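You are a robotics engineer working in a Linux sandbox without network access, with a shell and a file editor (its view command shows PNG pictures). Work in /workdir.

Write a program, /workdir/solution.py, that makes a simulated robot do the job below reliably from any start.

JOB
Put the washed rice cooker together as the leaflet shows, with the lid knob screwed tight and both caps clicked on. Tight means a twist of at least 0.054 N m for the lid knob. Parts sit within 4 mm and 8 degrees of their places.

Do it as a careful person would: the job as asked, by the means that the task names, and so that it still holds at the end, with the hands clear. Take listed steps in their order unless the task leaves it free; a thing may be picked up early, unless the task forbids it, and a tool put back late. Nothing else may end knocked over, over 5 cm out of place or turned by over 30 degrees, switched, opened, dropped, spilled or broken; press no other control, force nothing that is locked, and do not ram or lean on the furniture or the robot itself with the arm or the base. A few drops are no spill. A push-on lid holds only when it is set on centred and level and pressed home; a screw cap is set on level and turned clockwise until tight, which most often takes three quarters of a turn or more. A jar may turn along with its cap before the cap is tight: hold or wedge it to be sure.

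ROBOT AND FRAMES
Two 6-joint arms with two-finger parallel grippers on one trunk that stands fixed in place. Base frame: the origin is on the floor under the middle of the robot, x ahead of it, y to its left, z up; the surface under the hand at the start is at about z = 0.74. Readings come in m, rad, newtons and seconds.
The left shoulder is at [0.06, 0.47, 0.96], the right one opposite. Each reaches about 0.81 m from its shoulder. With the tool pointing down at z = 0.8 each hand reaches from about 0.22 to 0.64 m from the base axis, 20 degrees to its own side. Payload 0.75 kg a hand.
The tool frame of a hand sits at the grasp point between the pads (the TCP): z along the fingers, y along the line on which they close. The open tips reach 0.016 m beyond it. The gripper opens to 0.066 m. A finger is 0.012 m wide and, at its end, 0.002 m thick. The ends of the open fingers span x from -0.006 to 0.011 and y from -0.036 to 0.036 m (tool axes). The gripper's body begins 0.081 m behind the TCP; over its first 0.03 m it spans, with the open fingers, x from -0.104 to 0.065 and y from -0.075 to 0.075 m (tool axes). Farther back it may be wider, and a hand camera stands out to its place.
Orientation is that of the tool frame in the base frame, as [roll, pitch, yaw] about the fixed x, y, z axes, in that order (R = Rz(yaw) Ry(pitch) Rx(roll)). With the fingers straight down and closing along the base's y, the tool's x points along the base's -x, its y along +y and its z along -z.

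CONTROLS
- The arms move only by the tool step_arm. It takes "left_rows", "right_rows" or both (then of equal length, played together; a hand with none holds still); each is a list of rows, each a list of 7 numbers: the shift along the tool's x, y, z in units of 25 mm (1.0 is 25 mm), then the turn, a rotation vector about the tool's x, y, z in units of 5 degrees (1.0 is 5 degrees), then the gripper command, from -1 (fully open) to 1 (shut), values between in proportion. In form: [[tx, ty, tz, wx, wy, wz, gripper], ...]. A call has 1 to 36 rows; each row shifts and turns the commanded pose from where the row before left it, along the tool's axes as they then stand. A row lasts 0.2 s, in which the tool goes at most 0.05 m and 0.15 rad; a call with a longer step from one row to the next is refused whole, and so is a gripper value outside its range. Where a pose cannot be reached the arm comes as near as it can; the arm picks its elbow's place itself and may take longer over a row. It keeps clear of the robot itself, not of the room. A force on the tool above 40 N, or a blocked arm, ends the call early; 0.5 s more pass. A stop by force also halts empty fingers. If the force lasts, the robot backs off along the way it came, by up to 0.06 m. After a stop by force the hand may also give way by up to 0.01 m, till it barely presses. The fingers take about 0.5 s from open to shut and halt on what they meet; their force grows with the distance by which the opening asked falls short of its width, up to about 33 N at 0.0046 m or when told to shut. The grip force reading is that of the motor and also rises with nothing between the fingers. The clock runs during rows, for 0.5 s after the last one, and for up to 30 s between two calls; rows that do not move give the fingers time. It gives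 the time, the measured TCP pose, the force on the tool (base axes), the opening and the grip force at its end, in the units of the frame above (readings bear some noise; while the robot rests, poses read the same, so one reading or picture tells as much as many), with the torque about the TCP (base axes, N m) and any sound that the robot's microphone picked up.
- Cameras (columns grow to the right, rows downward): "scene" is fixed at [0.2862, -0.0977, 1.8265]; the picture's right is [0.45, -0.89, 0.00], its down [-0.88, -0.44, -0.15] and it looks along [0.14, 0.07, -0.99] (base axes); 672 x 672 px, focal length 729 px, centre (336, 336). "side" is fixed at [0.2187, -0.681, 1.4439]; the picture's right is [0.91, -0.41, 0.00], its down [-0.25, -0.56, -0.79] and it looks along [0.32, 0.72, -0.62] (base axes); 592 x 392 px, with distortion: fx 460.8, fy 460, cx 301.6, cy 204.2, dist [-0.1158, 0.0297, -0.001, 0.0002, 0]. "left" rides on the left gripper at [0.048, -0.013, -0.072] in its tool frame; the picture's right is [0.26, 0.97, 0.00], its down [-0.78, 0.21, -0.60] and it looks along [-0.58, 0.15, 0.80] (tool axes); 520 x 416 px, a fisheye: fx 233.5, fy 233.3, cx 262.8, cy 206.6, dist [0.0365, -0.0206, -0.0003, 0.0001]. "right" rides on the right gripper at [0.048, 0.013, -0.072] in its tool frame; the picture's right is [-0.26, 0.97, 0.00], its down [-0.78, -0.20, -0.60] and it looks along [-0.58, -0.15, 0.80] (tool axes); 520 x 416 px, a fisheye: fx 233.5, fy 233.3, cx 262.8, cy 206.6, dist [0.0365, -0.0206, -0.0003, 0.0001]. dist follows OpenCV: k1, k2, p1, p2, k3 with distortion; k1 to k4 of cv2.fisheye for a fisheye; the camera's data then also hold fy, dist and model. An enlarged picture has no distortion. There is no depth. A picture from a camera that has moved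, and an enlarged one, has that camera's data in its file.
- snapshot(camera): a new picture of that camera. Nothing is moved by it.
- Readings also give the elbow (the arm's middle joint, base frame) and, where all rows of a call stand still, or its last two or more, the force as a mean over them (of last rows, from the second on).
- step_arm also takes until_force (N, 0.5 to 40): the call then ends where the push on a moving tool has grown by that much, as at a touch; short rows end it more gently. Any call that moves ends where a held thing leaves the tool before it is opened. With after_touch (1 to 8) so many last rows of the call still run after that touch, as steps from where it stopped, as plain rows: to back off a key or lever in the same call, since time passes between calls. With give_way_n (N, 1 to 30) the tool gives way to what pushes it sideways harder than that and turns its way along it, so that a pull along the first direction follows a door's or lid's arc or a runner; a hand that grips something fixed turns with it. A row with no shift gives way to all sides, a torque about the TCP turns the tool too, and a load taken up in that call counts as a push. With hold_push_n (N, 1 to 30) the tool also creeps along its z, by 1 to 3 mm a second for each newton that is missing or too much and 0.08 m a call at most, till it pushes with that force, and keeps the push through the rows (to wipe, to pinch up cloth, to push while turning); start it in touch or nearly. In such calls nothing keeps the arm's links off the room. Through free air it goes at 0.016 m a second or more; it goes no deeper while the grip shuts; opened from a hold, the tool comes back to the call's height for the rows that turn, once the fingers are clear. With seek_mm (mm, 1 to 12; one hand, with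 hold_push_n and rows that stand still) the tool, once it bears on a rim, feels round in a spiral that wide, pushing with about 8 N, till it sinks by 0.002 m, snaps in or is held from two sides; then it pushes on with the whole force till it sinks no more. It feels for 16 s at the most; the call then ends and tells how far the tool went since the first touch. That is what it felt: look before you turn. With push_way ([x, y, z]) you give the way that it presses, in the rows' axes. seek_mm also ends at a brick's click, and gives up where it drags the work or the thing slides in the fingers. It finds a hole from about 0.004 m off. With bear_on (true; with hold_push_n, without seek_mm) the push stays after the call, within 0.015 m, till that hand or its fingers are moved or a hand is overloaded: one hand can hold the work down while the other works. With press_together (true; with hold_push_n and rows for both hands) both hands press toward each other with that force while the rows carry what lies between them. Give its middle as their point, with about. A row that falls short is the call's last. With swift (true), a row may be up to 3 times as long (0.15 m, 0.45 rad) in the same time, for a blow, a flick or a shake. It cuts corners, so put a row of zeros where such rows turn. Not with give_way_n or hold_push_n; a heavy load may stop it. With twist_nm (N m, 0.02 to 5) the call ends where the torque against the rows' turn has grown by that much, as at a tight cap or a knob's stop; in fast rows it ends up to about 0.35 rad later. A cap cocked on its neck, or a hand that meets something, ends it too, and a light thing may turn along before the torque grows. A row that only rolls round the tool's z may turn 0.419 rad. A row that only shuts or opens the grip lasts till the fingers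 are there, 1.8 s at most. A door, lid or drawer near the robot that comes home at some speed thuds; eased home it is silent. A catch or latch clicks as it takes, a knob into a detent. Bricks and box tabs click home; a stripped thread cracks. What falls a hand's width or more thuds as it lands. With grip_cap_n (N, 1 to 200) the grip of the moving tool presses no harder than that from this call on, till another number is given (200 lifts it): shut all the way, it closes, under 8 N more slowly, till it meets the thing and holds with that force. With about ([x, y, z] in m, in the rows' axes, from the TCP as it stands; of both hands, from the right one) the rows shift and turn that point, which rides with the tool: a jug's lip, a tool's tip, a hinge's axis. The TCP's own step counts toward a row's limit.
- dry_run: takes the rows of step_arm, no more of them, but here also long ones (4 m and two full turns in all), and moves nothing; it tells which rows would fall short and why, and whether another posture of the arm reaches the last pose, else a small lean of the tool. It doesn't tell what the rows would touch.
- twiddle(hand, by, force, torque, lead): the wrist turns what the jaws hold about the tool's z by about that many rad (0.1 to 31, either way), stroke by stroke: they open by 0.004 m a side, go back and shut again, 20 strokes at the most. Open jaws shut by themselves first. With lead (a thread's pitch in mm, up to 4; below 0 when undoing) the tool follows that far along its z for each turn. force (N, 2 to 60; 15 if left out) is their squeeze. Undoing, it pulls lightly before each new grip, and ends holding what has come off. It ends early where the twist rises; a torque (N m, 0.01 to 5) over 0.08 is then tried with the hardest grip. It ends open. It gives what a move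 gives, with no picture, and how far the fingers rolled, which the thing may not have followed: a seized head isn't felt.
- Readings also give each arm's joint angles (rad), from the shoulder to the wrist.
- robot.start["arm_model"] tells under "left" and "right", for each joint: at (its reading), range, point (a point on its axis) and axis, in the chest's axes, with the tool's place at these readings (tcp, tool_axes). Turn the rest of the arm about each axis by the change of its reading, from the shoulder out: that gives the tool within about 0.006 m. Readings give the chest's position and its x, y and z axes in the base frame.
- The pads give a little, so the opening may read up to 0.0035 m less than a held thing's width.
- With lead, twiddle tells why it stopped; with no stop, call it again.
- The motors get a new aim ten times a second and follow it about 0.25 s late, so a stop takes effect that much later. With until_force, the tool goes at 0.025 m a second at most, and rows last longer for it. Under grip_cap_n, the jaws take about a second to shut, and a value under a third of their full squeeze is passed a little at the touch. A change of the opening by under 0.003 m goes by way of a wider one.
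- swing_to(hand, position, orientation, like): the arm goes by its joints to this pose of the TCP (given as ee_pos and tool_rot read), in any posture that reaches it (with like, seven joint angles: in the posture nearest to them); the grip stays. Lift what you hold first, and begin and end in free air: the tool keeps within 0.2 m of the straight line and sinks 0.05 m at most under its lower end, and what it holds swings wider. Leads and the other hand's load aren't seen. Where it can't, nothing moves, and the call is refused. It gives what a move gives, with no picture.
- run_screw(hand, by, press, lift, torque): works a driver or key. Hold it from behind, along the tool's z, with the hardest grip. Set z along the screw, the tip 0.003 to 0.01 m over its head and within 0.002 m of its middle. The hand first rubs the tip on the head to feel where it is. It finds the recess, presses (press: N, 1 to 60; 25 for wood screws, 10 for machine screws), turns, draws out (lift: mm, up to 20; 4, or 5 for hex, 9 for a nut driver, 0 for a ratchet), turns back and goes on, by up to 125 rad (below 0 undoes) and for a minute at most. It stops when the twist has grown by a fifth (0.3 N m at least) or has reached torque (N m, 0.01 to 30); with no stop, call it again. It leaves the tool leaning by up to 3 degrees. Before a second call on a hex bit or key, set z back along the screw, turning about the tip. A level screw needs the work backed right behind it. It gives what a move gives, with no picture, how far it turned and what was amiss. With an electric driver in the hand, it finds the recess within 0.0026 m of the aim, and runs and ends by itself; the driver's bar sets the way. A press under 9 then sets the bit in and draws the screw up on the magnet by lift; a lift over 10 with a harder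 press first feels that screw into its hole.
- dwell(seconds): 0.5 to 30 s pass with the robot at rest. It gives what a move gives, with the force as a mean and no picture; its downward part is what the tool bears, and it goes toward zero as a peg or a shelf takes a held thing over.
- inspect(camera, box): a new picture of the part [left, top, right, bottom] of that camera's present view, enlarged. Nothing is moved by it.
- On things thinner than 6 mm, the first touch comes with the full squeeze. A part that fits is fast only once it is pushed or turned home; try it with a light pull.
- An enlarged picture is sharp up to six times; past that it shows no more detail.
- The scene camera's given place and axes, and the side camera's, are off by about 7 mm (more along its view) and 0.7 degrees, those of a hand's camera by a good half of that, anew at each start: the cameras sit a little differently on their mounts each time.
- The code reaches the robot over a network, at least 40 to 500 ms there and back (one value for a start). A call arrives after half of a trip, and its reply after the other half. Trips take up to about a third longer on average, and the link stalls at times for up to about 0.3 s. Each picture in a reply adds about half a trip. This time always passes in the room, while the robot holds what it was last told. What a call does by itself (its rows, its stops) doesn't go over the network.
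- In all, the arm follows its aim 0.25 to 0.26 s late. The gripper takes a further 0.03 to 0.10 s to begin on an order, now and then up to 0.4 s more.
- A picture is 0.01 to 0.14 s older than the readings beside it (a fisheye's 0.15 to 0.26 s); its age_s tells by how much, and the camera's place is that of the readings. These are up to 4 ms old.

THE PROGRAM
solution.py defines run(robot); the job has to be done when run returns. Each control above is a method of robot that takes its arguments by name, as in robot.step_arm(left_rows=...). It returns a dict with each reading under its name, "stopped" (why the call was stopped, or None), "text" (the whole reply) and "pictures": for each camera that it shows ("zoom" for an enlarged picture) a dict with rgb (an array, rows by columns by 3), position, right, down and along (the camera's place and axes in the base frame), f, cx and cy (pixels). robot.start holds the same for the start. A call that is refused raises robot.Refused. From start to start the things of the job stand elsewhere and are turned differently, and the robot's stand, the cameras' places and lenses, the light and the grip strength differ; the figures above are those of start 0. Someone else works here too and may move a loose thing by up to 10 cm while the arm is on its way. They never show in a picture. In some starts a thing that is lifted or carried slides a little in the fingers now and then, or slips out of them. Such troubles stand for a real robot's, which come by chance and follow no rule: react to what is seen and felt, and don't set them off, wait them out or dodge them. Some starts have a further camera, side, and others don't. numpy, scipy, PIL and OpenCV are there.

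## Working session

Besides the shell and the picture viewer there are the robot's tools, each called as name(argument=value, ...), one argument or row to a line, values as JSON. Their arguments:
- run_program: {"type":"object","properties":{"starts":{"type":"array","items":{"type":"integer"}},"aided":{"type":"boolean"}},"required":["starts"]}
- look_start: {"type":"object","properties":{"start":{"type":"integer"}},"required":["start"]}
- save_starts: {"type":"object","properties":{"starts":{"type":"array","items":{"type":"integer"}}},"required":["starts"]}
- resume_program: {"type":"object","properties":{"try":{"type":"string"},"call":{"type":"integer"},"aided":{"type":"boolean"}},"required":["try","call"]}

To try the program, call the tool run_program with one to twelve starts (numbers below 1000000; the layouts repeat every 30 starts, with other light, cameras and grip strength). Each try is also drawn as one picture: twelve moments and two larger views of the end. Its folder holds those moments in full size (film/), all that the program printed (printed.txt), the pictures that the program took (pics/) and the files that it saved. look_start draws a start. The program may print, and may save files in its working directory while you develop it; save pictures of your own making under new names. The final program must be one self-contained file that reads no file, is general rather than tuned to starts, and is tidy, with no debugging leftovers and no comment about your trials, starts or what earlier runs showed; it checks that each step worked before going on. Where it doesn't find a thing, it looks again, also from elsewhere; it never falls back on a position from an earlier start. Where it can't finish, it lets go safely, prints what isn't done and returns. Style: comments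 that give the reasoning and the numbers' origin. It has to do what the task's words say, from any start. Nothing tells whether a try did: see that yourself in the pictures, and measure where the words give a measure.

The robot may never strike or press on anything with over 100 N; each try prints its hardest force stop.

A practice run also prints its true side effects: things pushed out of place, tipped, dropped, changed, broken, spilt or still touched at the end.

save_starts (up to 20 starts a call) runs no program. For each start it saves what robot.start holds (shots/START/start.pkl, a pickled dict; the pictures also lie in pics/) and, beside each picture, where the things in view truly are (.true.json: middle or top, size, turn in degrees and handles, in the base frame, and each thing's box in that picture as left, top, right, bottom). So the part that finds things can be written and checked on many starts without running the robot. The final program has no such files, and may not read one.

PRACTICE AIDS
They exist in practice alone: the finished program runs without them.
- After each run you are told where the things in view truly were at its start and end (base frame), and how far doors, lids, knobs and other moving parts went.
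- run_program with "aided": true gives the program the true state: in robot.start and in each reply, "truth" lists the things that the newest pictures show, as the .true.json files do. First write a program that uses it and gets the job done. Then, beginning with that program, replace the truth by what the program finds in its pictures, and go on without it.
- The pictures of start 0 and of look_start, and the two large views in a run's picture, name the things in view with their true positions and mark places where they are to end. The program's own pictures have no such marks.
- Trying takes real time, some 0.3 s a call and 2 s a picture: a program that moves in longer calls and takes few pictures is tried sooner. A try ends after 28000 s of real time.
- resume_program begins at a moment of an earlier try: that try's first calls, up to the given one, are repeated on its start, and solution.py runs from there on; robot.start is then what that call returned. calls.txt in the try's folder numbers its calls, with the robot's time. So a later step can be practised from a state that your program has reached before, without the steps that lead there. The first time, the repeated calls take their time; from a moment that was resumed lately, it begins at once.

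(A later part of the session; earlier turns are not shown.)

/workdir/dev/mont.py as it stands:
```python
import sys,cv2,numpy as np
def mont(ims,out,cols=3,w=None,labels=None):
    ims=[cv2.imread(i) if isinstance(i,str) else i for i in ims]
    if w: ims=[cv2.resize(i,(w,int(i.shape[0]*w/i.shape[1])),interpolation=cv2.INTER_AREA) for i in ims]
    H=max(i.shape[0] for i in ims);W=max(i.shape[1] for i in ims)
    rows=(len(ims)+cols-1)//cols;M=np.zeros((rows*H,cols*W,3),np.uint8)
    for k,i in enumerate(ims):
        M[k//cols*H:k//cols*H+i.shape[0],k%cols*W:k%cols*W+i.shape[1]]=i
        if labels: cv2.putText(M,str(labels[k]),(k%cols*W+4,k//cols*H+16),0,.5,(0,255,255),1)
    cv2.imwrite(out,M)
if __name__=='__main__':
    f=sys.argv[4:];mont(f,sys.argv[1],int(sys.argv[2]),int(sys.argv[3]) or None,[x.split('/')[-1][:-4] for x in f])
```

```bash
cd /workdir && cat src/50_things.py src/55_room.py src/60_cell.py
```

```text
# ---------------------------------------------------------------- the things
# The world's origin is the middle of the cooker's foot, with x from its switch to its back and z up.
# All sizes (mm) were measured in the cameras' pictures. A part's own axes are those of the world when it is in place.

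def cooker_shape():
    shape = Shape().lathe([(0, 0), (72, 0), (80.2, 20), (80.2, 99.1, 0), (78.9, 105, 0), (66.8, 105, 0), (63.9, 102, 0),
                           (63.9, 49.5), (59.7, 49.5, 0), (0, 49.5)], count=128)
    shape.block(cuboid(-110, -70, -30.3, 30.3, 17.7, 42.2), 2)  # the switch's panel
    shape.block(cuboid(-97.5, -95.3, -7.2, 7.2, 42.2, 52), 0.3, spacing=1)  # the switch's blade
    shape.block(cuboid(-24, 24, 84.8, 117, 46.5, 65.5), 0.4, hollow=cuboid(-21.1, 21.1, 87.8, 114, 50, 65.5))  # tray
    shape.block(cuboid(-14, 14, -95, -76, 41, 50), 0.8)  # the tongue's foot
    tongue = [(-7.9, 50), (7.9, 50), (7.9, 74.1), (5.15, 78.2), (-5.15, 78.2), (-7.9, 74.1)]
    return shape.block([[(x, y, z) for x, z in tongue] for y in (-89.6, -86)], 0.3, spacing=1)


def with_board(shape):
    return shape.block(cuboid(-230, 100, -310, 310, -10, 0), 1, spacing=6)


def switch_cap_shape():
    return Shape().block(cuboid(-7.5, 7.5, -13, 13, 0, 14.6), 0.7, cuboid(-1.75, 1.75, -7.8, 7.8, 0, 10), spacing=0.8)


def cup_shape():
    return Shape().block(cuboid(-20, 20, -12, 12, 0, 38), 0.4, cuboid(-17, 17, -9, 9, 4, 38), spacing=1.2)


def pot_shape():
    return Shape().lathe([(0, 0), (60.3, 0, 1), (60.3, 75), (66, 75, 0), (66, 78, 0), (58.2, 78, 0), (58.2, 3), (0, 3)],
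                         count=96)


def basket_shape():
    return Shape().lathe([(0, 0), (56.1, 0, 0), (56.1, 23.7), (66, 23.7, 0), (66, 27, 0), (53.4, 27, 0), (53.4, 4), (8, 4),
                          (8, 36, 1.5), (0, 36)], count=96)


def lid_shape():
    shape = Shape().lathe([(0, 0), (51.5, 0), (51.5, 6), (67, 6, 0), (67, 10, 0), (53.9, 10, 0), (32, 20), (12.2, 24.5),
                           (12.2, 27, 0.5), (0, 27)], count=96)
    shape.lathe([(2.55, 26), (2.55, 38, 0.8), (0, 38)], count=16)  # the stud
    return shape.lathe([(10, 14), (10, 23, 0.5), (5.6, 23), (5.6, 32, 0.3), (3, 32, 0), (3, 27)], at=(37.5, 0), count=32)


def knob_shape():
    return Shape().lathe([(3.3, 14), (3.3, 0, 0), (16, 0, 0.5), (16, 22, 3.3), (0, 22)], count=64)


def vent_cap_shape():
    return Shape().lathe([(6, 10), (6, 0, 0), (9.5, 0, 0.5), (9.5, 14, 1), (0, 14)], count=48)


def holder_shape():
    shape = Shape().block(cuboid(-28, 28, -10, 10, 0, 42), 0.4, cuboid(-25, 25, -7, 7, 4, 42), spacing=1.2)
    return shape.block(cuboid(-11.6, 11.6, 10, 18, 0, 30), 0.4, cuboid(-8.6, 8.6, 10.01, 15, 0, 30), spacing=1.2)


def paddle_shape():
    blade = [(-23, 0), (23, 0), (23, 44), (8.5, 70), (-8.5, 70), (-23, 44)]
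    handle = [(-8.5, 70), (8.5, 70), (10.3, 141), (6.3, 145), (-6.3, 145), (-10.3, 141)]
    shape = Shape()
    for outline in (blade, handle):
        shape.block([[(x, y, z) for x, z in outline] for y in (-4.5, 4.5)], 1.5)
    return shape


def stand_shape():
    return Shape().block(cuboid(-30.3, 30.3, -11.3, 11.3, 0, 32), 0.4, cuboid(-24.5, 24.5, -5.8, 5.8, 2, 32))


# ---------------------------------------------------------------- keeping clear

class Thing:
    """A shape at a pose in the world."""

    def __init__(self, name, shape, pose=None):
        self.name, self.shape, self.pose = name, shape, pose
        self.low, self.high = shape.skin.min(0), shape.skin.max(0)
        self.middle = (self.low + self.high) / 2
        self.radius = norm(shape.skin - self.middle).max()

    def at(self, pose):
        twin = copy.copy(self)
        twin.pose = pose
        return twin

    @property
    def centre(self):
        return carry(self.pose, self.middle)


def finger_points():
    """Points on the finger on the +y side when shut, from its cross-sections (z; x from, to; y from, to)."""
    sections = np.array([(16, -2.4, 7.3, 0, 2), (0, -8, 11.5, 1.6, 9), (-20, -15, 19, 3.5, 19), (-38, -22, 31, 5.3, 29),
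                         (-52, -29, 32, 6, 30), (-81, -20, 20, 7, 30)])
    points = []
    for z in (16, 13, 10, 6, 2, -2, -7, -12, -18, -24, -31, -38, -45, -52, -62, -72):
        x0, x1, y0, y1 = (np.interp(-z, -sections[:, 0], column) for column in sections.T[1:])
        points += [(x, y, z) for x in np.linspace(x0, x1, 3 if z > -10 else 4) for y in (y0, y1)]
        points += [(x, (y0 + y1) / 2, z) for x in (x0, x1) if z < -10]
    return np.array(points) * MM


FINGER = finger_points()
# The rest of the hand as balls (x, y, z, radius): rails, motor, wrist, the bracket at the back, and the camera.
PALM = np.array([(x, y, -94, 18) for x in (-5, 5) for y in range(-60, 61, 20)] +
                [(-12, 0, -120, 38), (-8, 0, -160, 38), (0, 0, -200, 42)] +
                [(x, y, -122, 24) for x in (-55, -78, -100) for y in (-10, 10)] +
                [(x, y, z, 14) for x, z in ((50, -76), (52, -96), (32, -92)) for y in (-14, 0, 14)]) * MM


def hand_balls(opening, load=None):
    """The hand, and what it holds (a thing posed in the tool's axes), as rows of x, y, z and radius."""
    points = [(FINGER + Y * opening / 2) * [1, side, 1] for side in (-1, 1)]
    if load is not None:
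        points.append(carry(load.pose, load.shape.skin))
    return np.vstack([np.pad(np.vstack(points), ((0, 0), (0, 1))), PALM])


def clearance(poses, balls, things, enough=0.03):
    """For each of a stack of poses, the least distance of the balls from the things, up to `enough`."""
    points = carry(poses, balls[:, :3])
    radii = np.broadcast_to(balls[:, 3], points.shape[:2])
    least = np.full(points.shape[:2], enough)
    extent = (norm(balls[:, :3]) + balls[:, 3]).max()
    for thing in things:
        if (norm(poses[:, :3, 3] - thing.centre) < thing.radius + extent + enough).any():
            local = carry(inverse(thing.pose), points)
            near = np.maximum(thing.low - local, local - thing.high).max(-1) - radii < least
            if near.any():
                least[near] = np.minimum(least[near], thing.shape.distance(local[near]) - radii[near])
    return least.min(1)


# ---------------------------------------------------------------- finding the cooker and the arms' errors

BOARD_HEIGHT = 0.75  # the board is 10 mm thick and lies on a surface at about 0.74 m


class Cell:
    """The robot with its cameras, in the cooker's world."""

    def __init__(self, robot):
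        self.robot = robot
        self.arms = [Arm(robot, name) for name in ('left', 'right')]
        self.cooker, self.fixed = cooker_shape(), with_board(cooker_shape())
        self.things = {'cooker': Thing('cooker', self.cooker, np.eye(4)),
                       'board': Thing('board', with_board(Shape()), np.eye(4)),
                       'table': Thing('table', Shape().block(cuboid(-800, 800, -900, 900, -60, -10), spacing=0), np.eye(4)),
                       'unknown': Thing('unknown', Shape().block(cuboid(-300, 200, -400, 400, 0, 150), spacing=0), np.eye(4))}
        self.scene_fix = np.eye(4)
        self.scene_lens = Lens(robot.start['pictures']['scene'])
        self.scene_given = self.scene_lens.pose

    def scene_view(self, point=None, radius=None):
        if point is None:
            view = View(self.robot.snapshot(camera='scene')['pictures']['scene'])
        else:
            box = self.scene_lens.box_around(np.asarray(point, float), radius)
            if box is None:
                return None
            view = View(self.robot.inspect(camera='scene', box=box)['pictures']['zoom'])
        view.pose = self.scene_fix @ view.pose
        return view

    def rest_joints(self, arm):
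        """Folded beside the board, out of the scene camera's view of it."""
        return arm.unfold(tool_pose(arm.shoulder + [0.24, 0.02 * arm.sign, 0.1], 0.0))

    def find_cooker(self):
        """Sets the world's origin from the scene camera."""
        view = self.scene_view()
        middle = np.array([0.55, 0.05, BOARD_HEIGHT])  # between the arms, where both reach
        spread = [0.02] * 3 + [0.7 * DEG, 0.7 * DEG, 0.3]
        spots = [pose for dx, dy in itertools.product((-0.08, 0.08), (-0.16, 0, 0.16)) for pose in
                 slides(view, self.cooker, shift(middle + [dx, dy, 0]), 0.09, 1, level=True)]
        spots = [refine([view], self.cooker, pose, spread, (8, 5, 3)) for _, pose in sorted(spots, key=lambda s: -s[0])[:3]]
        spot = max(spots, key=lambda f: f.score).pose[:3, 3]
        views = [self.scene_view(spot + 0.06 * Z, 0.15), view]
        fits = [refine(views[:1], self.cooker, frame(turns(Z, yaw), spot), spread, (14, 9, 6, 4))
                for yaw in np.arange(-180, 180, 12) * DEG]
        fit = refine(views, self.fixed, max(fits, key=lambda f: f.score).pose, spread, (10, 7, 5, 3, 3))
        if fit.score < 0.3:
            return fit
        self.scene_fix = inverse(fit.pose) @ self.scene_fix
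        self.scene_lens.pose = self.scene_fix @ self.scene_given
        level = frame(turns(Z, heading(fit.pose[:3, 0])), [*fit.pose[:2, 3], BOARD_HEIGHT])
        for arm in self.arms:
            arm.base = inverse(level)
            arm.set_errors(arm.errors)
        # The robot's own trunk, as dry runs near it show it.
        self.things['trunk'] = Thing('trunk', Shape().block(cuboid(-200, 195, -700, 700, 500, 820), spacing=0), inverse(level))
        return fit

    def sight_cooker(self, arm, wide):
        """Finds the cooker and the board in the hand's pictures, and teaches the arm's model."""
        view = arm.view()
        spread = [0.03] * 3 + [0.1] * 3
        about = shift(arm.pose()[:3, 3])
        tilts = [np.zeros(3)] + [axis * 4 * DEG * way for axis in (X, Y, Z) for way in (-1, 1) if wide]
        starts = [pose for lean in tilts for _, pose in
                  slides(view, self.cooker, about @ spin(lean) @ inverse(about), 0.035 if wide else 0.02, 2 - wide)]
        fits = [refine([view], self.cooker, start, spread, (12, 8, 6, 4, 3)) for start in starts]
        fit = max(fits, key=lambda f: f.score, default=None)
        close = fit and fit.score > 0.25 and arm.close_view(carry(fit.pose, 0.06 * Z), 0.125)
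        if not close:
            return None
        # The board's edges run beside the table's, so they come in only when the cooker alone has said where they are.
        fit = max((refine([close], self.cooker, fit.pose @ spin(Z * yaw * DEG), spread, (12, 8, 6, 4, 3))
                   for yaw in ((0, -5, 5, -10, 10) if wide else (0, -3, 3))), key=lambda f: f.score)
        fit = refine([close, view], self.fixed, fit.pose, spread, (4, 3, 3))
        if fit.score < 0.3:
            return None
        arm.learn(arm.joints, fit)
        return fit

    def calibrate(self, arm, looks=5):
        """Looks at the cooker from postures that differ as much as they can."""
        course = heading(-carry(arm.origin, arm.shoulder))
        sight = unit(np.array([-0.15, 0, 1]))  # from the camera, clear of the fingers
        poses = np.array([tool_pose(0.06 * Z, course + swing * DEG, lean * DEG) @ spin(X * roll * DEG) @
                          shift(-arm.camera[:3, 3] - sight * away)
                          for swing in range(-150, 181, 30) for lean in (-35, -15, 10, 30, 45) for roll in (-20, 0, 20)
                          for away in (0.25, 0.3)])
        joints = arm.solve(poses)
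        # Until the arm is known it may be 3 cm off; the paddle stands 0.147 m high.
        lowest = carry(poses, hand_balls(OPEN)[:, :3])[..., 2].min(1)
        joints = joints[(arm.room(joints) > 0.15) & (lowest > 0.185) & (abs(joints[:, 3]) < 1.3)]
        chosen = joints[norm(joints[:, 3:] - [0, 0.9, 0]).argmin()]
        arm.follow([chosen], rest=2)
        fit = arm.find_fingers()
        note(arm.name, 'fingers', fit.score, gap(np.eye(4), arm.mount) * 1e3, len(joints))
        apart = np.full(len(joints), np.inf)
        for _ in range(2 * looks):
            fit = self.sight_cooker(arm, wide=len(arm.sightings) < 3)
            note(arm.name, 'look', chosen, fit and (round(fit.score, 2), gap(np.eye(4), fit.pose) * 1e3))
            if len(arm.sightings) >= looks:
                break
            apart = np.minimum(apart, norm((joints - chosen) * [2, 2, 1, 1, 1, 0.4]))
            chosen = joints[apart.argmax()]
            self.travel(arm, chosen)
        note(arm.errors * 1e3)
        note(np.array([gap(s, arm.pose(q)) for q, s, w in arm.sightings]) * 1e3)

    def obstacles(self, *without):
        return [t for t in self.things.values() if t.pose is not None and t.name not in without]

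    def travel(self, arm, goal, load=None, pace=0.045, rest=2):
        """Goes through free air to a posture, by way of raised postures where the direct way is too tight."""
        things, balls = self.obstacles(load and load.name), hand_balls(max(arm.opening, arm.width), load)
        ends = np.array([arm.joints, goal])

        def raised(joints, height):
            pose = shift(Z * height) @ arm.pose(joints)
            inward = unit((carry(arm.origin, arm.shoulder) - pose[:3, 3]) * [1, 1, 0])
            options = arm.solve(shift(np.arange(0, 0.2, 0.01)[:, None] * inward) @ pose)
            return options[(arm.room(options) > 0).argmax()]

        def worth(way):
            path = np.vstack([np.linspace(a, b, int(abs(b - a).max() / 0.04) + 2) for a, b in zip(way, way[1:])])
            poses = arm.pose(path)
            free = clearance(poses, balls, things)
            # Near its ends the way needn't be freer than they are.
            need = np.minimum(*[free[i] + 0.25 * norm(poses[:, :3, 3] - poses[i, :3, 3]) - 2 * MM for i in (0, -1)])
            return (free - np.minimum(need, 0.025)).min()

        best = -np.inf, None
        for first, last in ((0, 0), (0.04, 0.04), (0.1, 0.04), (0.04, 0.1), (0.1, 0.1), (0.18, 0.1), (0.1, 0.18), (0.2, 0.2)):
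            way = [ends[0], raised(ends[0], first), raised(ends[1], last), ends[1]] if first else list(ends)
            best = max(best, (worth(way), way), key=lambda b: b[0])
            if best[0] >= 0:
                break
        return arm.follow(best[1][1:], pace=pace, rest=rest)
```

```bash
cd /workdir && cat src/70_plan.py dev/hook.py dev/sim.py dev/build.py dev/show.py dev/joints.py
```

```text
# ---------------------------------------------------------------- parts and the ways to take them

class Part(Thing):
    """A loose part: where it belongs, how far it slides in there, and the ways to take it.

    `order` is its symmetry about z (24 for a round part). A hold is (point, closing axis, width, cost) in the
    part's axes and mm; the hand may come to it from any side around the closing axis.
    """

    def __init__(self, name, shape, home, depth, order, holds, rests=()):
        super().__init__(name, shape)
        self.home, self.depth, self.order = shift(np.array(home) * MM), depth * MM, order
        self.rests = [np.eye(3)] + [turn(axis * 90 * DEG) for axis in rests]
        grasps, widths, costs = [], [], []
        for point, axis, width, cost in holds:
            for way, angle in itertools.product((1, -1), np.arange(-180, 180, 7.5) * DEG):
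                along = turns(axis, angle) @ -Z
                axes = np.column_stack([np.cross(way * axis, along), way * axis, along])
                grasp = frame(axes, np.array(point) * MM - axes @ PAD)
                free = [clearance(grasp[None], hand_balls(opening), [self.at(np.eye(4))])[0]
                        for opening in (width * MM, min(width * MM + 0.012, OPEN))]
                if free[0] > -1.6 * MM and free[1] > 0.5 * MM and (rests or abs(angle) < 92 * DEG):
                    grasps.append(grasp), widths.append(width * MM), costs.append(cost)
        # Row i holds grasp i at each of the turns under which the part looks the same.
        self.grasps = frame(turns(Z, np.arange(order) * 2 * np.pi / order)) @ np.array(grasps)[:, None]
        self.widths, self.costs = np.array(widths), np.array(costs, float)

    def resting(self, rotation, place):
        """The pose in which it lies on the board, so turned, with its middle over that place."""
        centre = rotation @ self.middle
        return frame(rotation, [place[0] - centre[0], place[1] - centre[1], -(self.shape.skin @ rotation[2]).min()])


def around(count):
    return turns(Z, np.arange(count) * np.pi / count) @ Y


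def make_parts():
    """In the leaflet's order."""
    return [
        Part('switch cap', switch_cap_shape(), (-96.4, 0, 42.2), 10, 2,
             [((0, 0, 9.5), Y, 26, 0), ((0, 0, 9.5), X, 15, 0), ((0, 0, 7.3), Y, 26, 1)], rests=(X, Y, -Y, 2 * X)),
        Part('drip cup', cup_shape(), (0, 100.9, 50), 16, 2,
             [((0, 0, 29), X, 40, 0), ((0, 0, 29), Y, 24, 0), ((-11, 0, 30), Y, 24, 0.5), ((11, 0, 30), Y, 24, 0.5),
              ((0, 10.5, 32), Y, 3, 2), ((-8, 10.5, 32), Y, 3, 2.5), ((8, 10.5, 32), Y, 3, 2.5)], rests=(X, -X, Y)),
        Part('inner pot', pot_shape(), (0, 0, 50), 56, 24, [((0, 62, 70), Y, 8, 0)]),
        Part('steam basket', basket_shape(), (0, 0, 104.3), 24, 24, [((0, 0, 28), Y, 16.2, 0)]),
        Part('lid', lid_shape(), (0, 0, 125.3), 6, 1, [((0, 0, 35), axis, 5, 0) for axis in around(12)]),
        Part('lid knob', knob_shape(), (0, 0, 152.3), 11, 24, [((0, 0, 13), Y, 32, 0)], rests=(Y, 2 * Y)),
        Part('vent cap', vent_cap_shape(), (37.5, 0, 148.3), 9, 24, [((0, 0, 9), Y, 19, 0)], rests=(Y, 2 * Y)),
        Part('paddle holder', holder_shape(), (0, -100.3, 50), 29, 1,
             [((0, -1, 32), X, 56, 0.5), ((0, 0, 37), Y, 20, 0.5), ((-19, 0, 33), Y, 20, 0.5), ((19, 0, 33), Y, 20, 0.5),
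              ((0, -8.5, 36), Y, 3, 2), ((-15, -8.5, 36), Y, 3, 2.5)], rests=(X, Y, -Y)),
        Part('paddle', paddle_shape(), (0, -100.3, 54), 39, 2, [((0, 0, 125), Y, 9, 0), ((0, 0, 125), X, 20, 0.5)]),
    ]


# ---------------------------------------------------------------- planning

PICK_GAP, DROP_GAP = 0.016, 0.006  # how much wider than a part the fingers open to take it, and to let it go
MOVE_COST = 6.0  # of laying a part down on the way, against the costs of awkward grasps (about 1 each)


class Choices:
    """What each grasp of a part at one pose costs one arm; infinite where it is out of reach or would hit something."""

    def __init__(self, arm, part, pose, taking, rise):
        self.arm, self.part, self.pose, self.taking, self.rise = arm, part, pose, taking, rise
        self.tools = pose @ part.grasps
        self.cost = np.full(self.tools.shape[:2], np.inf)
        lean = np.pi - tilt(self.tools)
        able = lean < 95 * DEG
        joints = arm.solve(self.tools[able])
        room = np.minimum(arm.room(joints), arm.room(arm.solve(shift(Z * rise) @ self.tools[able])))
        cost = ((lean[able] / (45 * DEG)) ** 2 + (np.maximum(0.4 - room, 0) / 0.25) ** 2 +
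                (joints[:, 3] / 1.8) ** 2 + (joints[:, 5] / 2.6) ** 4)
        self.cost[able] = np.where(room > 0, cost, np.inf)
        self.cost += part.costs[:, None] / 2
        self.checked = np.isinf(self.cost)

    def check(self, row, things):
        """Adds what tight room costs for one row of grasps."""
        todo = ~self.checked[row]
        opening = min(self.part.widths[row] + (PICK_GAP if self.taking else DROP_GAP), OPEN)
        lifts = shift(np.array([0, 0.012, self.rise])[:, None] * Z)
        poses = (lifts[:, None] @ self.tools[row, todo]).reshape(-1, 4, 4)
        free = clearance(poses, hand_balls(opening), things, 0.01).reshape(3, -1).min(0)
        self.cost[row, todo] += np.where(free > 0.8 * MM, (np.maximum(6 * MM - free, 0) / (4 * MM)) ** 2, np.inf)
        self.checked[row] = True


class Move:
    """One arm takes a part with one grasp and sets it down."""

    def __init__(self, take, put, row):
        self.arm, self.width, self.row = take.arm, take.part.widths[row], row
        self.grasp = take.part.grasps[row, take.cost[row].argmin()]
        self.pick, self.drop = take.tools[row, take.cost[row].argmin()], put.tools[row, put.cost[row].argmin()]
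        self.goal = self.drop @ inverse(self.grasp)


def cheapest(stations, things, most=3):
    """The cheapest chain of moves from the first station to the last, by way of any others.

    A station is a list of (taking, putting) choices, one pair for each arm. Room is checked only for the
    grasps that the cheapest chain would use, until that chain has none left unchecked.
    """
    costs = np.array([[[c.cost.min(1) for c in pair] for pair in station] for station in stations])
    while True:
        take, put = (costs[:, :, k].reshape(len(stations), -1) for k in (0, 1))
        reached, steps, best = np.r_[0, np.full(len(stations) - 1, np.inf)], [], (np.inf, 0)
        for count in range(1, most + 1):
            held = reached[:, None] + take
            laid = held.min(0) + put
            steps.append((held.argmin(0), laid.argmin(1)))
            reached = laid.min(1) + MOVE_COST
            best = min(best, (reached[-1], count))
            reached[-1] = np.inf
        if np.isinf(best[0]):
            return []
        chain, end = [], len(stations) - 1
        for sources, grasps in steps[best[1] - 1::-1]:
            chain.insert(0, (sources[grasps[end]], end, *divmod(grasps[end], costs.shape[-1])))
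            end = chain[0][0]
        fresh = [(station, arm, k, row) for *ends, arm, row in chain for k, station in enumerate(ends)
                 if not stations[station][arm][k].checked[row].all()]
        if not fresh:
            return [Move(stations[a][arm][0], stations[b][arm][1], row) for a, b, arm, row in chain]
        for station, arm, k, row in fresh:
            stations[station][arm][k].check(row, things)
            costs[station, arm, k, row] = stations[station][arm][k].cost[row].min()


def free_spots(part, things, count=5):
    """Places on the board, well apart, with the most room around them and near the middle between the arms."""
    grid = np.array([(x, y, 0.012) for x in np.arange(-0.21, 0.08, 0.01) for y in np.arange(-0.29, 0.29, 0.01)])
    reach = norm(part.shape.skin[:, :2] - part.middle[:2]).max()
    standing = [t for t in things if t.name not in ('board', 'table')]
    column = np.array([(0, 0, z, 0) for z in (0, 0.02, 0.04)])
    free = clearance(shift(grid), column, standing, 0.15) - reach
    on_board = np.minimum(grid[:, 0] + 0.23, 0.1 - grid[:, 0]).clip(None, 0.31 - abs(grid[:, 1])) > 0.8 * reach + 0.008
    worth = np.where(on_board & (free > 8 * MM), np.minimum(free, 0.05) - 0.12 * norm(grid[:, :2] - [-0.17, 0]), -np.inf)
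    spots = []
    while len(spots) < count and np.isfinite(worth.max()):
        spots.append(grid[worth.argmax()])
        worth[norm(grid - spots[-1]) < 0.07] = -np.inf
    return spots


def plan(arms, part, things, goal=None):
    """The moves that bring a part home, directly or by laying it on the board to turn it or hand it over."""

    def station(pose, rise):
        return [[Choices(arm, part, pose, taking, rise) for taking in (True, False)] for arm in arms]

    first = station(part.pose, 0.04)
    last = station(part.home if goal is None else goal, part.depth + 0.01)
    moves = cheapest([first, last], things, most=1)
    if moves:
        return moves
    yaws = turns(Z, np.arange(24 // part.order) * 15 * DEG)
    rests = part.rests if tilt(part.pose) > 120 * DEG else part.rests[:1]
    between_ = [station(part.resting(yaw @ rest, spot), 0.03) for spot in free_spots(part, things) for rest in rests
                for yaw in (yaws if rest[2, 2] > 0.9 else turns(Z, np.arange(12) * 30 * DEG))]
    return cheapest([first] + between_ + [last], things)
import pickle,time,sys,traceback,copy
np.set_printoptions(precision=1,suppress=True,linewidth=170)
LOG=[];_T0=time.time();_NOTES=open('notes.txt','w');_CALLS=[0]
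def note(*a):
    print('[%d %.0fs]'%(_CALLS[0],time.time()-_T0),*a,file=_NOTES,flush=True)
_view=Arm.view
def _v(self,box=None):
    v=_view(self,box);LOG.append(dict(kind='view',cam=self.name,n=_CALLS[0],rgb=v.rgb,lens={k:getattr(v,k) for k in('size','focal','centre','fisheye','dist','pose')},tool=self.pose(),width=self.width,joints=self.joints,tag=TAG[0]));return v
Arm.view=_v
_sview=Cell.scene_view
def _s(self,*a,**k):
    v=_sview(self,*a,**k)
    if v: LOG.append(dict(kind='view',cam='scene',n=_CALLS[0],rgb=v.rgb,lens={k:getattr(v,k) for k in('size','focal','centre','fisheye','dist','pose')},tag=TAG[0]))
    return v
Cell.scene_view=_s
TAG=['']
class Spy:
    def __init__(s,r): s.r=r;s.start=r.start;s.Refused=r.Refused;s.truth={t['name']:t for t in r.start.get('truth',[])}
    def __getattr__(s,k):
        def f(**a):
            _CALLS[0]+=1;r=getattr(s.r,k)(**a)
            for t in r.get('truth') or []: s.truth[t['name']]=t
            if k not in('snapshot','inspect'):
                LOG.append(dict(kind=k,n=_CALLS[0],args=a,reply={x:y for x,y in r.items() if x!='pictures'},tag=TAG[0]))
                extra=[l for l in r['text'].split('\n') if not l.startswith(('time','left_','right_','chest','left joints','right joints','stops so far'))]
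                if extra or r['stopped']: note('   >>',r['stopped'],'|'.join(extra)[:400])
            return r
        return f
def save_state(obj,name):
    arms=obj.arms;keep=[(o,o.robot) for o in [obj]+arms]
    for o,_ in keep: o.robot=None
    pickle.dump([{k:v for k,v in o.__dict__.items() if isinstance(v,(np.ndarray,float,int,str))or k=='sightings'} for o in [obj]+arms],open(name,'wb'))
    for o,r in keep: o.robot=r
    note('SAVED',name,'after call',_CALLS[0])
def load_state(robot,name,start):
    now=robot.start;robot.start=pickle.load(open(start,'rb'))
    c=Cell(robot);robot.start=now
    for o,d in zip([c]+c.arms,pickle.load(open(name,'rb'))): o.__dict__.update(d)
    c.scene_lens.pose=c.scene_fix@c.scene_given
    return c
def run(robot):
    robot=Spy(robot)
    if 'arm_model' in robot.start and 'scene' in robot.start.get('pictures',{}): pickle.dump(robot.start,open('start.pkl','wb'))
    try: experiment(robot)
    except Exception: note(traceback.format_exc())
    finally: note('end');pickle.dump(LOG,open('log2.pkl','wb'))
TN={'lid':'cooker lid','paddle':'rice paddle'}
def set_truth(c,robot,parts):
    T=robot.truth;ck=np.r_[np.array(T['rice cooker']['centre'][:2])-[-.015,.011],.75];c.things.pop('unknown',0)
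    for part in parts:
        t=T[TN.get(part.name,part.name)]
        R=turns(Z,(t['yaw']+90)*DEG);tl=t['tilt']*DEG
        if t['tilt']==90: R=R@turn((X if part.name=='paddle holder' else Y)*tl)
        elif t['tilt']>5: R=turn(Y*tl*(1 if part.name=='lid' else -1))@R
        part.pose=frame(R,np.array(t['centre'])-ck-R@part.middle);c.things[part.name]=part
    c.things['stand']=Thing('stand',stand_shape(),shift([-.16,-.276,0]));c.things['trunk']=Thing('trunk', Shape().block(cuboid(-200, 195, -700, 700, 500, 820), spacing=0),c.arms[0].base)
def begin(robot):
    c=Cell(robot)
    for a in c.arms: a.follow([c.rest_joints(a)])
    f=c.find_cooker();note('cooker',f.score,gap(np.eye(4),f.pose)*1e3)
    for a in c.arms:
        c.calibrate(a);c.travel(a,c.rest_joints(a))
    return c

def st(a,tag=''):
    r=a.reply;T=a.pose();f=r.get(a.name+'_mean force',r[a.name+'_contact_force'])
    note(tag,'pad',carry(T,PAD)*1e3,'w %.1f gf %.0f'%(a.width*1e3,r[a.name+'_grasp_force']),'F',np.array(f),'M',np.array(r[a.name+'_ft_torque'])*100)
def desc(m):
    f=lambda T:'%d@%d'%((np.pi-tilt(T))/DEG,heading(T[:3,2])/DEG)
    return f"{m.arm.name[0].upper()}w{m.width*1e3:.0f}:{f(m.pick)}>{f(m.drop)}"
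def up(T,h): return shift(Z*h)@T
def xpick(c,part,m):
    a=m.arm
    for o in c.arms:
        if o is not a and abs(o.joints-c.rest_joints(o)).max()>.2: c.travel(o,c.rest_joints(o))
    a.opening=min(m.width+PICK_GAP,OPEN);note(part.name,desc(m));TAG[0]='pick'
    c.travel(a,a.solve(up(m.pick,.05)));a.close_view(part.centre,part.radius*1.3)
    a.line(up(m.pick,.012),pace=.015);note('miss',a.settle(up(m.pick,.012))*1e3)
    a.line(m.pick,pace=.008);note('miss',gap(a.pose(),m.pick)*1e3)
    a.set_fingers(0);st(a,'shut');held=part.at(inverse(a.pose())@part.pose)
    a.line(up(a.pose(),.04),pace=.012,rest=2);st(a,'lifted');TAG[0]='held'
    a.close_view(carry(a.pose(),held.centre),part.radius*1.3);return held
exec(open('/workdir/dev/b2.py').read())
from truth import truth
LONG={'pot':'inner pot','basket':'steam basket','lid':'lid','cup':'drip cup','holder':'paddle holder','paddle':'paddle','knob':'lid knob','vent':'vent cap','switch':'switch cap'}
PARTS=make_parts()
def true_pose(part,t,c):
    R=turns(Z,(t['yaw']+90)*DEG);tl=t['tilt']*DEG
    if t['tilt']==90: R=R@turn((X if part.name=='paddle holder' else Y)*tl)
    elif t['tilt']>5: R=turn(Y*tl*(1 if part.name=='lid' else -1))@R
    return frame(R,np.array(t['centre'])-c-R@part.middle)
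def layout(n):
    d=truth(n);c=np.r_[np.array(d['cooker']['centre'][:2])-[-.015,.011],.75]
    ce=Cell(Fake(pickle.load(open(f'/workdir/shots/{n}/start.pkl','rb'))));del ce.things['unknown']
    for a in ce.arms: a.base=shift(-c);a.set_errors(a.errors)
    for p in PARTS:
        k=[k for k in LONG if LONG[k]==p.name][0];ce.things[p.name]=p.at(true_pose(p,d[k],c))
    ce.things['stand']=Thing('stand',stand_shape(),shift([-.16,-.276,0]))
    ce.things['trunk']=Thing('trunk', Shape().block(cuboid(-200, 195, -700, 700, 500, 820), spacing=0),ce.arms[0].base)
    return ce
def desc(m):
    f=lambda T:'%d@%d'%((np.pi-tilt(T))/DEG,heading(T[:3,2])/DEG)
    return f"{m.arm.name[0].upper()}w{m.width*1e3:.0f}:{f(m.pick)}>{f(m.drop)}"
if __name__=='__main__':
    print([(p.name,p.grasps.shape[:2]) for p in PARTS])
    for n in [int(a) for a in sys.argv[1:]] or range(30):
        ce=layout(n);s=f'{n}';t=time.time()
        for p in PARTS:
            p=ce.things[p.name];ms=plan(ce.arms,p,ce.obstacles(p.name));s+=f' |{p.name.split()[-1][:3]} '+(' '.join(desc(m) for m in ms) or 'NONE');p.pose=p.home
        print(s,'%.0fs'%(time.time()-t),flush=True)
import sys,glob
src=''.join(open(f).read() for f in sorted(glob.glob('/workdir/src/*.py')))
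if len(sys.argv)>1: src+='\n\n'+open('/workdir/dev/hook.py').read()+open(sys.argv[1]).read()
open('/workdir/solution.py','w').write(src)
exec(open('/workdir/dev/b2.py').read())
# show.py RUN tags width cols [all] [gain]
V=views(sys.argv[1],sys.argv[2]);mode=sys.argv[5] if len(sys.argv)>5 else 'zoom'
L=[(n,v) for n,v in V.items() if mode=='all' or (mode=='zoom')!=v.fisheye]
mont([draw(v,gain=float(sys.argv[6]) if len(sys.argv)>6 else 1.2) for n,v in L],'/workdir/v/a.png',int(sys.argv[4]),int(sys.argv[3]),[f"{n} {v.e['cam']} {v.e['tag']}" for n,v in L])
exec(open('/workdir/dev/b2.py').read())
def trace(run,h,startdir=None):
    c=Cell(Fake(pickle.load(open((startdir or rundir(run))+'/start.pkl','rb'))));a=c.arms[h=='right'];C=frame(np.diag([-1.,1,-1]),a.read_pose[:3,3]);out=[];q=a.joints;qc=q
    for e in load(run):
        if e['kind']!='step_arm' or h+'_rows' not in e['args']: continue
        Q=[qc]
        for r in e['args'][h+'_rows']: C=C@frame(turn(np.array(r[3:6])*5*DEG),np.array(r[:3])*.025);Q.append(a.unfold(C))
        a.take_reading(e['reply']);qc=Q[-1];tau=None
        J=np.array([gap(a.links(a.joints)[2],a.links(a.joints+d*1e-6)[2])/1e-6 for d in np.eye(6)])
        tau=J@np.r_[e['reply'].get(h+'_mean force',e['reply'][h+'_contact_force']),e['reply'][h+'_ft_torque']]
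        out.append((e['n'],a.joints,a.joints-q,qc-a.joints,tau,len(Q)-1,np.array(Q)));q=a.joints
        if 'now the measured' in e['reply']['text']: C=a.read_pose.copy();qc=q
    return out
if __name__=='__main__':
    I=lambda x:' '.join('%5d'%round(v) for v in x)
    for n,q,dq,o,tau,k,_ in trace(sys.argv[1],sys.argv[2]):
        if int(sys.argv[3])<=n<=int(sys.argv[4]): print(n,'%2d q2 %.2f'%(k,q[2]),'|',I(dq*1e3),'|',I(o*1e3),'|',I(tau*100))
```

```bash
cd /workdir; cat exp/e3.py exp/e4.py; cat dev/b2.py dev/truth.py
```

```text
def experiment(robot):
    c=Cell(robot);a=c.arms[0]
    for b in c.arms: b.follow([c.rest_joints(b)])
    def test(T):
        q=a.unfold(T)
        if a.room(q)<0: return '?'
        ps=a.links(np.linspace(a.joints,a.unfold(shift([.1,0,.1])@T),6))[2];ps=[*ps,T]
        r=robot.r.dry_run(left_rows=[a.row(gap(np.eye(4),inverse(p)@n)) for p,n in zip(ps,ps[1:])])
        k=[v for k,v in r.items() if 'short' in k]
        if not hasattr(test,'s') and k: test.s=1;note(r['text'])
        return 'B' if 'body' in r['text'] else 'x' if k else '.'
    for y,z,co,le in ((0,.76,0,0),(.2,.76,0,0),(0,.76,180,0),(0,.76,90,0),(0,.76,0,30),(.2,.76,0,30),(0,.76,0,45),(0,.86,0,45),(0,.95,0,45),(0,.86,0,0),(0,.95,0,0),(0,1.05,0,0),(0,.8,0,80),(0,.9,0,80)):
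        xs=np.arange(.14,.42,.02)
        note(y,z,co,le,''.join(test(tool_pose([x,y,z],co*DEG,le*DEG)) for x in xs))
def experiment(robot):
    c=begin(robot);save_state(c,'cal.pkl')
    parts=make_parts();c.scene_view();set_truth(c,robot,parts)
    L,R=c.arms
    # stiffness: press shut fingers on the board
    L.opening=0;T=tool_pose([-.05,.12,.03],-30*DEG,20*DEG);T=up(tool_pose([-.075,.135,0],-60*DEG,20*DEG),.035)
    c.travel(L,L.solve(T));st(L,'above')
    for i in range(12):
        D=gap(np.eye(4),inverse(L.read_pose)@shift([0,0,-.008])@L.read_pose);L.send([L.row(D),L.row(),L.row(),L.row()]);st(L,'press%d'%i);note('     q',L.joints*1e3)
    D=gap(np.eye(4),inverse(L.read_pose)@shift([0,0,.03])@L.read_pose);L.send([L.row(D)]*4)
    part=parts[0];m=plan(c.arms,part,c.obstacles(part.name))[0];a=m.arm
    held=xpick(c,part,m);TAG[0]='put'
    c.travel(a,a.solve(up(m.drop,.03)),held,pace=.03)
    a.line(up(m.drop,.014),pace=.008);note('miss',a.settle(up(m.drop,.014))*1e3);a.close_view(carry(part.home,[0,0,.015]),.035);c.scene_view(part.home[:3,3],.04)
    save_state(c,'cap.pkl');note('goal',carry(m.drop,PAD)*1e3)
    for i in range(12):
        D=gap(np.eye(4),inverse(a.read_pose)@shift([0,0,-.005])@a.read_pose);a.send([a.row(D),a.row(),a.row(),a.row()]);st(a,'press%d'%i)
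    a.close_view(carry(part.home,[0,0,.015]),.035)
    a.set_fingers(m.width+DROP_GAP);st(a,'open')
    D=gap(np.eye(4),inverse(a.read_pose)@shift([0,0,.025])@a.read_pose);a.send([a.row(D)]*4+[a.row()]);a.close_view(carry(part.home,[0,0,.015]),.035);c.scene_view()
import glob,pickle,sys,json,time
sys.path.insert(0,'/workdir/dev')
for f in sorted(glob.glob('/workdir/src/*.py')): exec(compile(open(f).read(),f,'exec'))
from mont import mont
note=print
np.set_printoptions(precision=1,suppress=True,linewidth=170)
def rundir(run): return sorted(glob.glob(f'/workdir/runs/{run}*'))[-1] if run else sorted(glob.glob('/workdir/runs/*'))[-1]
def load(run=''): return pickle.load(open(rundir(run)+'/log2.pkl','rb'))
def toview(e):
    v=View.__new__(View);v.__dict__.update(e['lens']);v.pose=v.pose.copy();v.rgb=e['rgb'];v.screens=[];v.blurred={}
    v.tone=np.log(cv2.GaussianBlur(v.rgb.astype(np.float32),(0,0),.8)+14)
    if 'tool' in e: v.screens=[(finger_screen(e['width']),e['tool'])]
    v.e=e;return v
def views(run='',tag=None): return {e['n']:toview(e) for e in load(run) if e['kind']=='view' and (tag is None or e['tag'] in tag.split(','))}
def draw(v,items=(),up=1,gain=1.0):
    im=cv2.resize(np.clip(v.rgb[:,:,::-1]*float(gain),0,255).astype(np.uint8),None,fx=up,fy=up,interpolation=cv2.INTER_CUBIC)
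    for k,(s,T) in enumerate(items):
        for p in v.edges(s,T)[2]:
            cv2.circle(im,tuple(int(x) for x in ((p+.5)*up-.5)*16),16,[(0,255,255),(255,0,255),(0,255,0)][k%3],-1,cv2.LINE_AA,4)
    return im
def plane(v,T,o,a,b,ra,rb,k=4,gain=2.,grid=10):
    A,B=np.meshgrid(np.arange(ra[0]*k,ra[1]*k)/k,np.arange(rb[1]*k,rb[0]*k,-1)/k)
    P=carry(T,(np.array(o)+A[...,None]*a+B[...,None]*b)*MM)
    im=np.clip(sample(v.rgb,v.pixels(P))[:,:,::-1]*float(gain),0,255).astype(np.uint8).copy()
    for x in range(ra[0],ra[1],grid): im[::6,(x-ra[0])*k]=(0,255,255);cv2.putText(im,str(x),((x-ra[0])*k,10),0,.33,(0,0,255))
    for x in range(rb[1],rb[0],-grid): im[(rb[1]-x)*k,::6]=(0,255,255);cv2.putText(im,str(x),(0,(rb[1]-x)*k+4),0,.33,(0,0,255))
    return im
class Fake:
    def __init__(s,start): s.start=start
def cell(run='',name='cal.pkl',start=None):
    d=rundir(run);c=Cell(Fake(pickle.load(open((start or d)+'/start.pkl','rb'))))
    for o,x in zip([c]+c.arms,pickle.load(open(d+'/'+name,'rb'))): o.__dict__.update(x)
    return c
import json,glob,numpy as np
NAMES={'inner pot':'pot','steam basket':'basket','cooker lid':'lid','drip cup':'cup','paddle holder':'holder','rice paddle':'paddle','lid knob':'knob','vent cap':'vent','switch cap':'switch','rice cooker':'cooker'}
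def truth(n):
    d={}
    for f in glob.glob(f'/workdir/shots/{n}/pics/*.true.json'):
        for t in json.load(open(f))['things']: d[NAMES.get(t['name'],t['name'])]=t
    return d
if __name__=='__main__':
  for n in range(30):
    d=truth(n);c=np.array(d['cooker']['centre'][:2])-[-.015,.011]
    s=f"{n:2d} c({c[0]:.3f},{c[1]:.3f}) L{np.hypot(c[0]-.06,c[1]-.47):.2f} R{np.hypot(c[0]-.06,c[1]+.47):.2f}"
    for k in ('switch','cup','lid','knob','vent','holder'):
        if k in d:
            t=d[k];p=(np.array(t['centre'][:2])-c)*1000;s+=f" {k[:2]}({p[0]:.0f},{p[1]:.0f}|{t['yaw']:.0f}"+(f"/{t['tilt']}" if t['tilt'] else '')+")"
    print(s)
```

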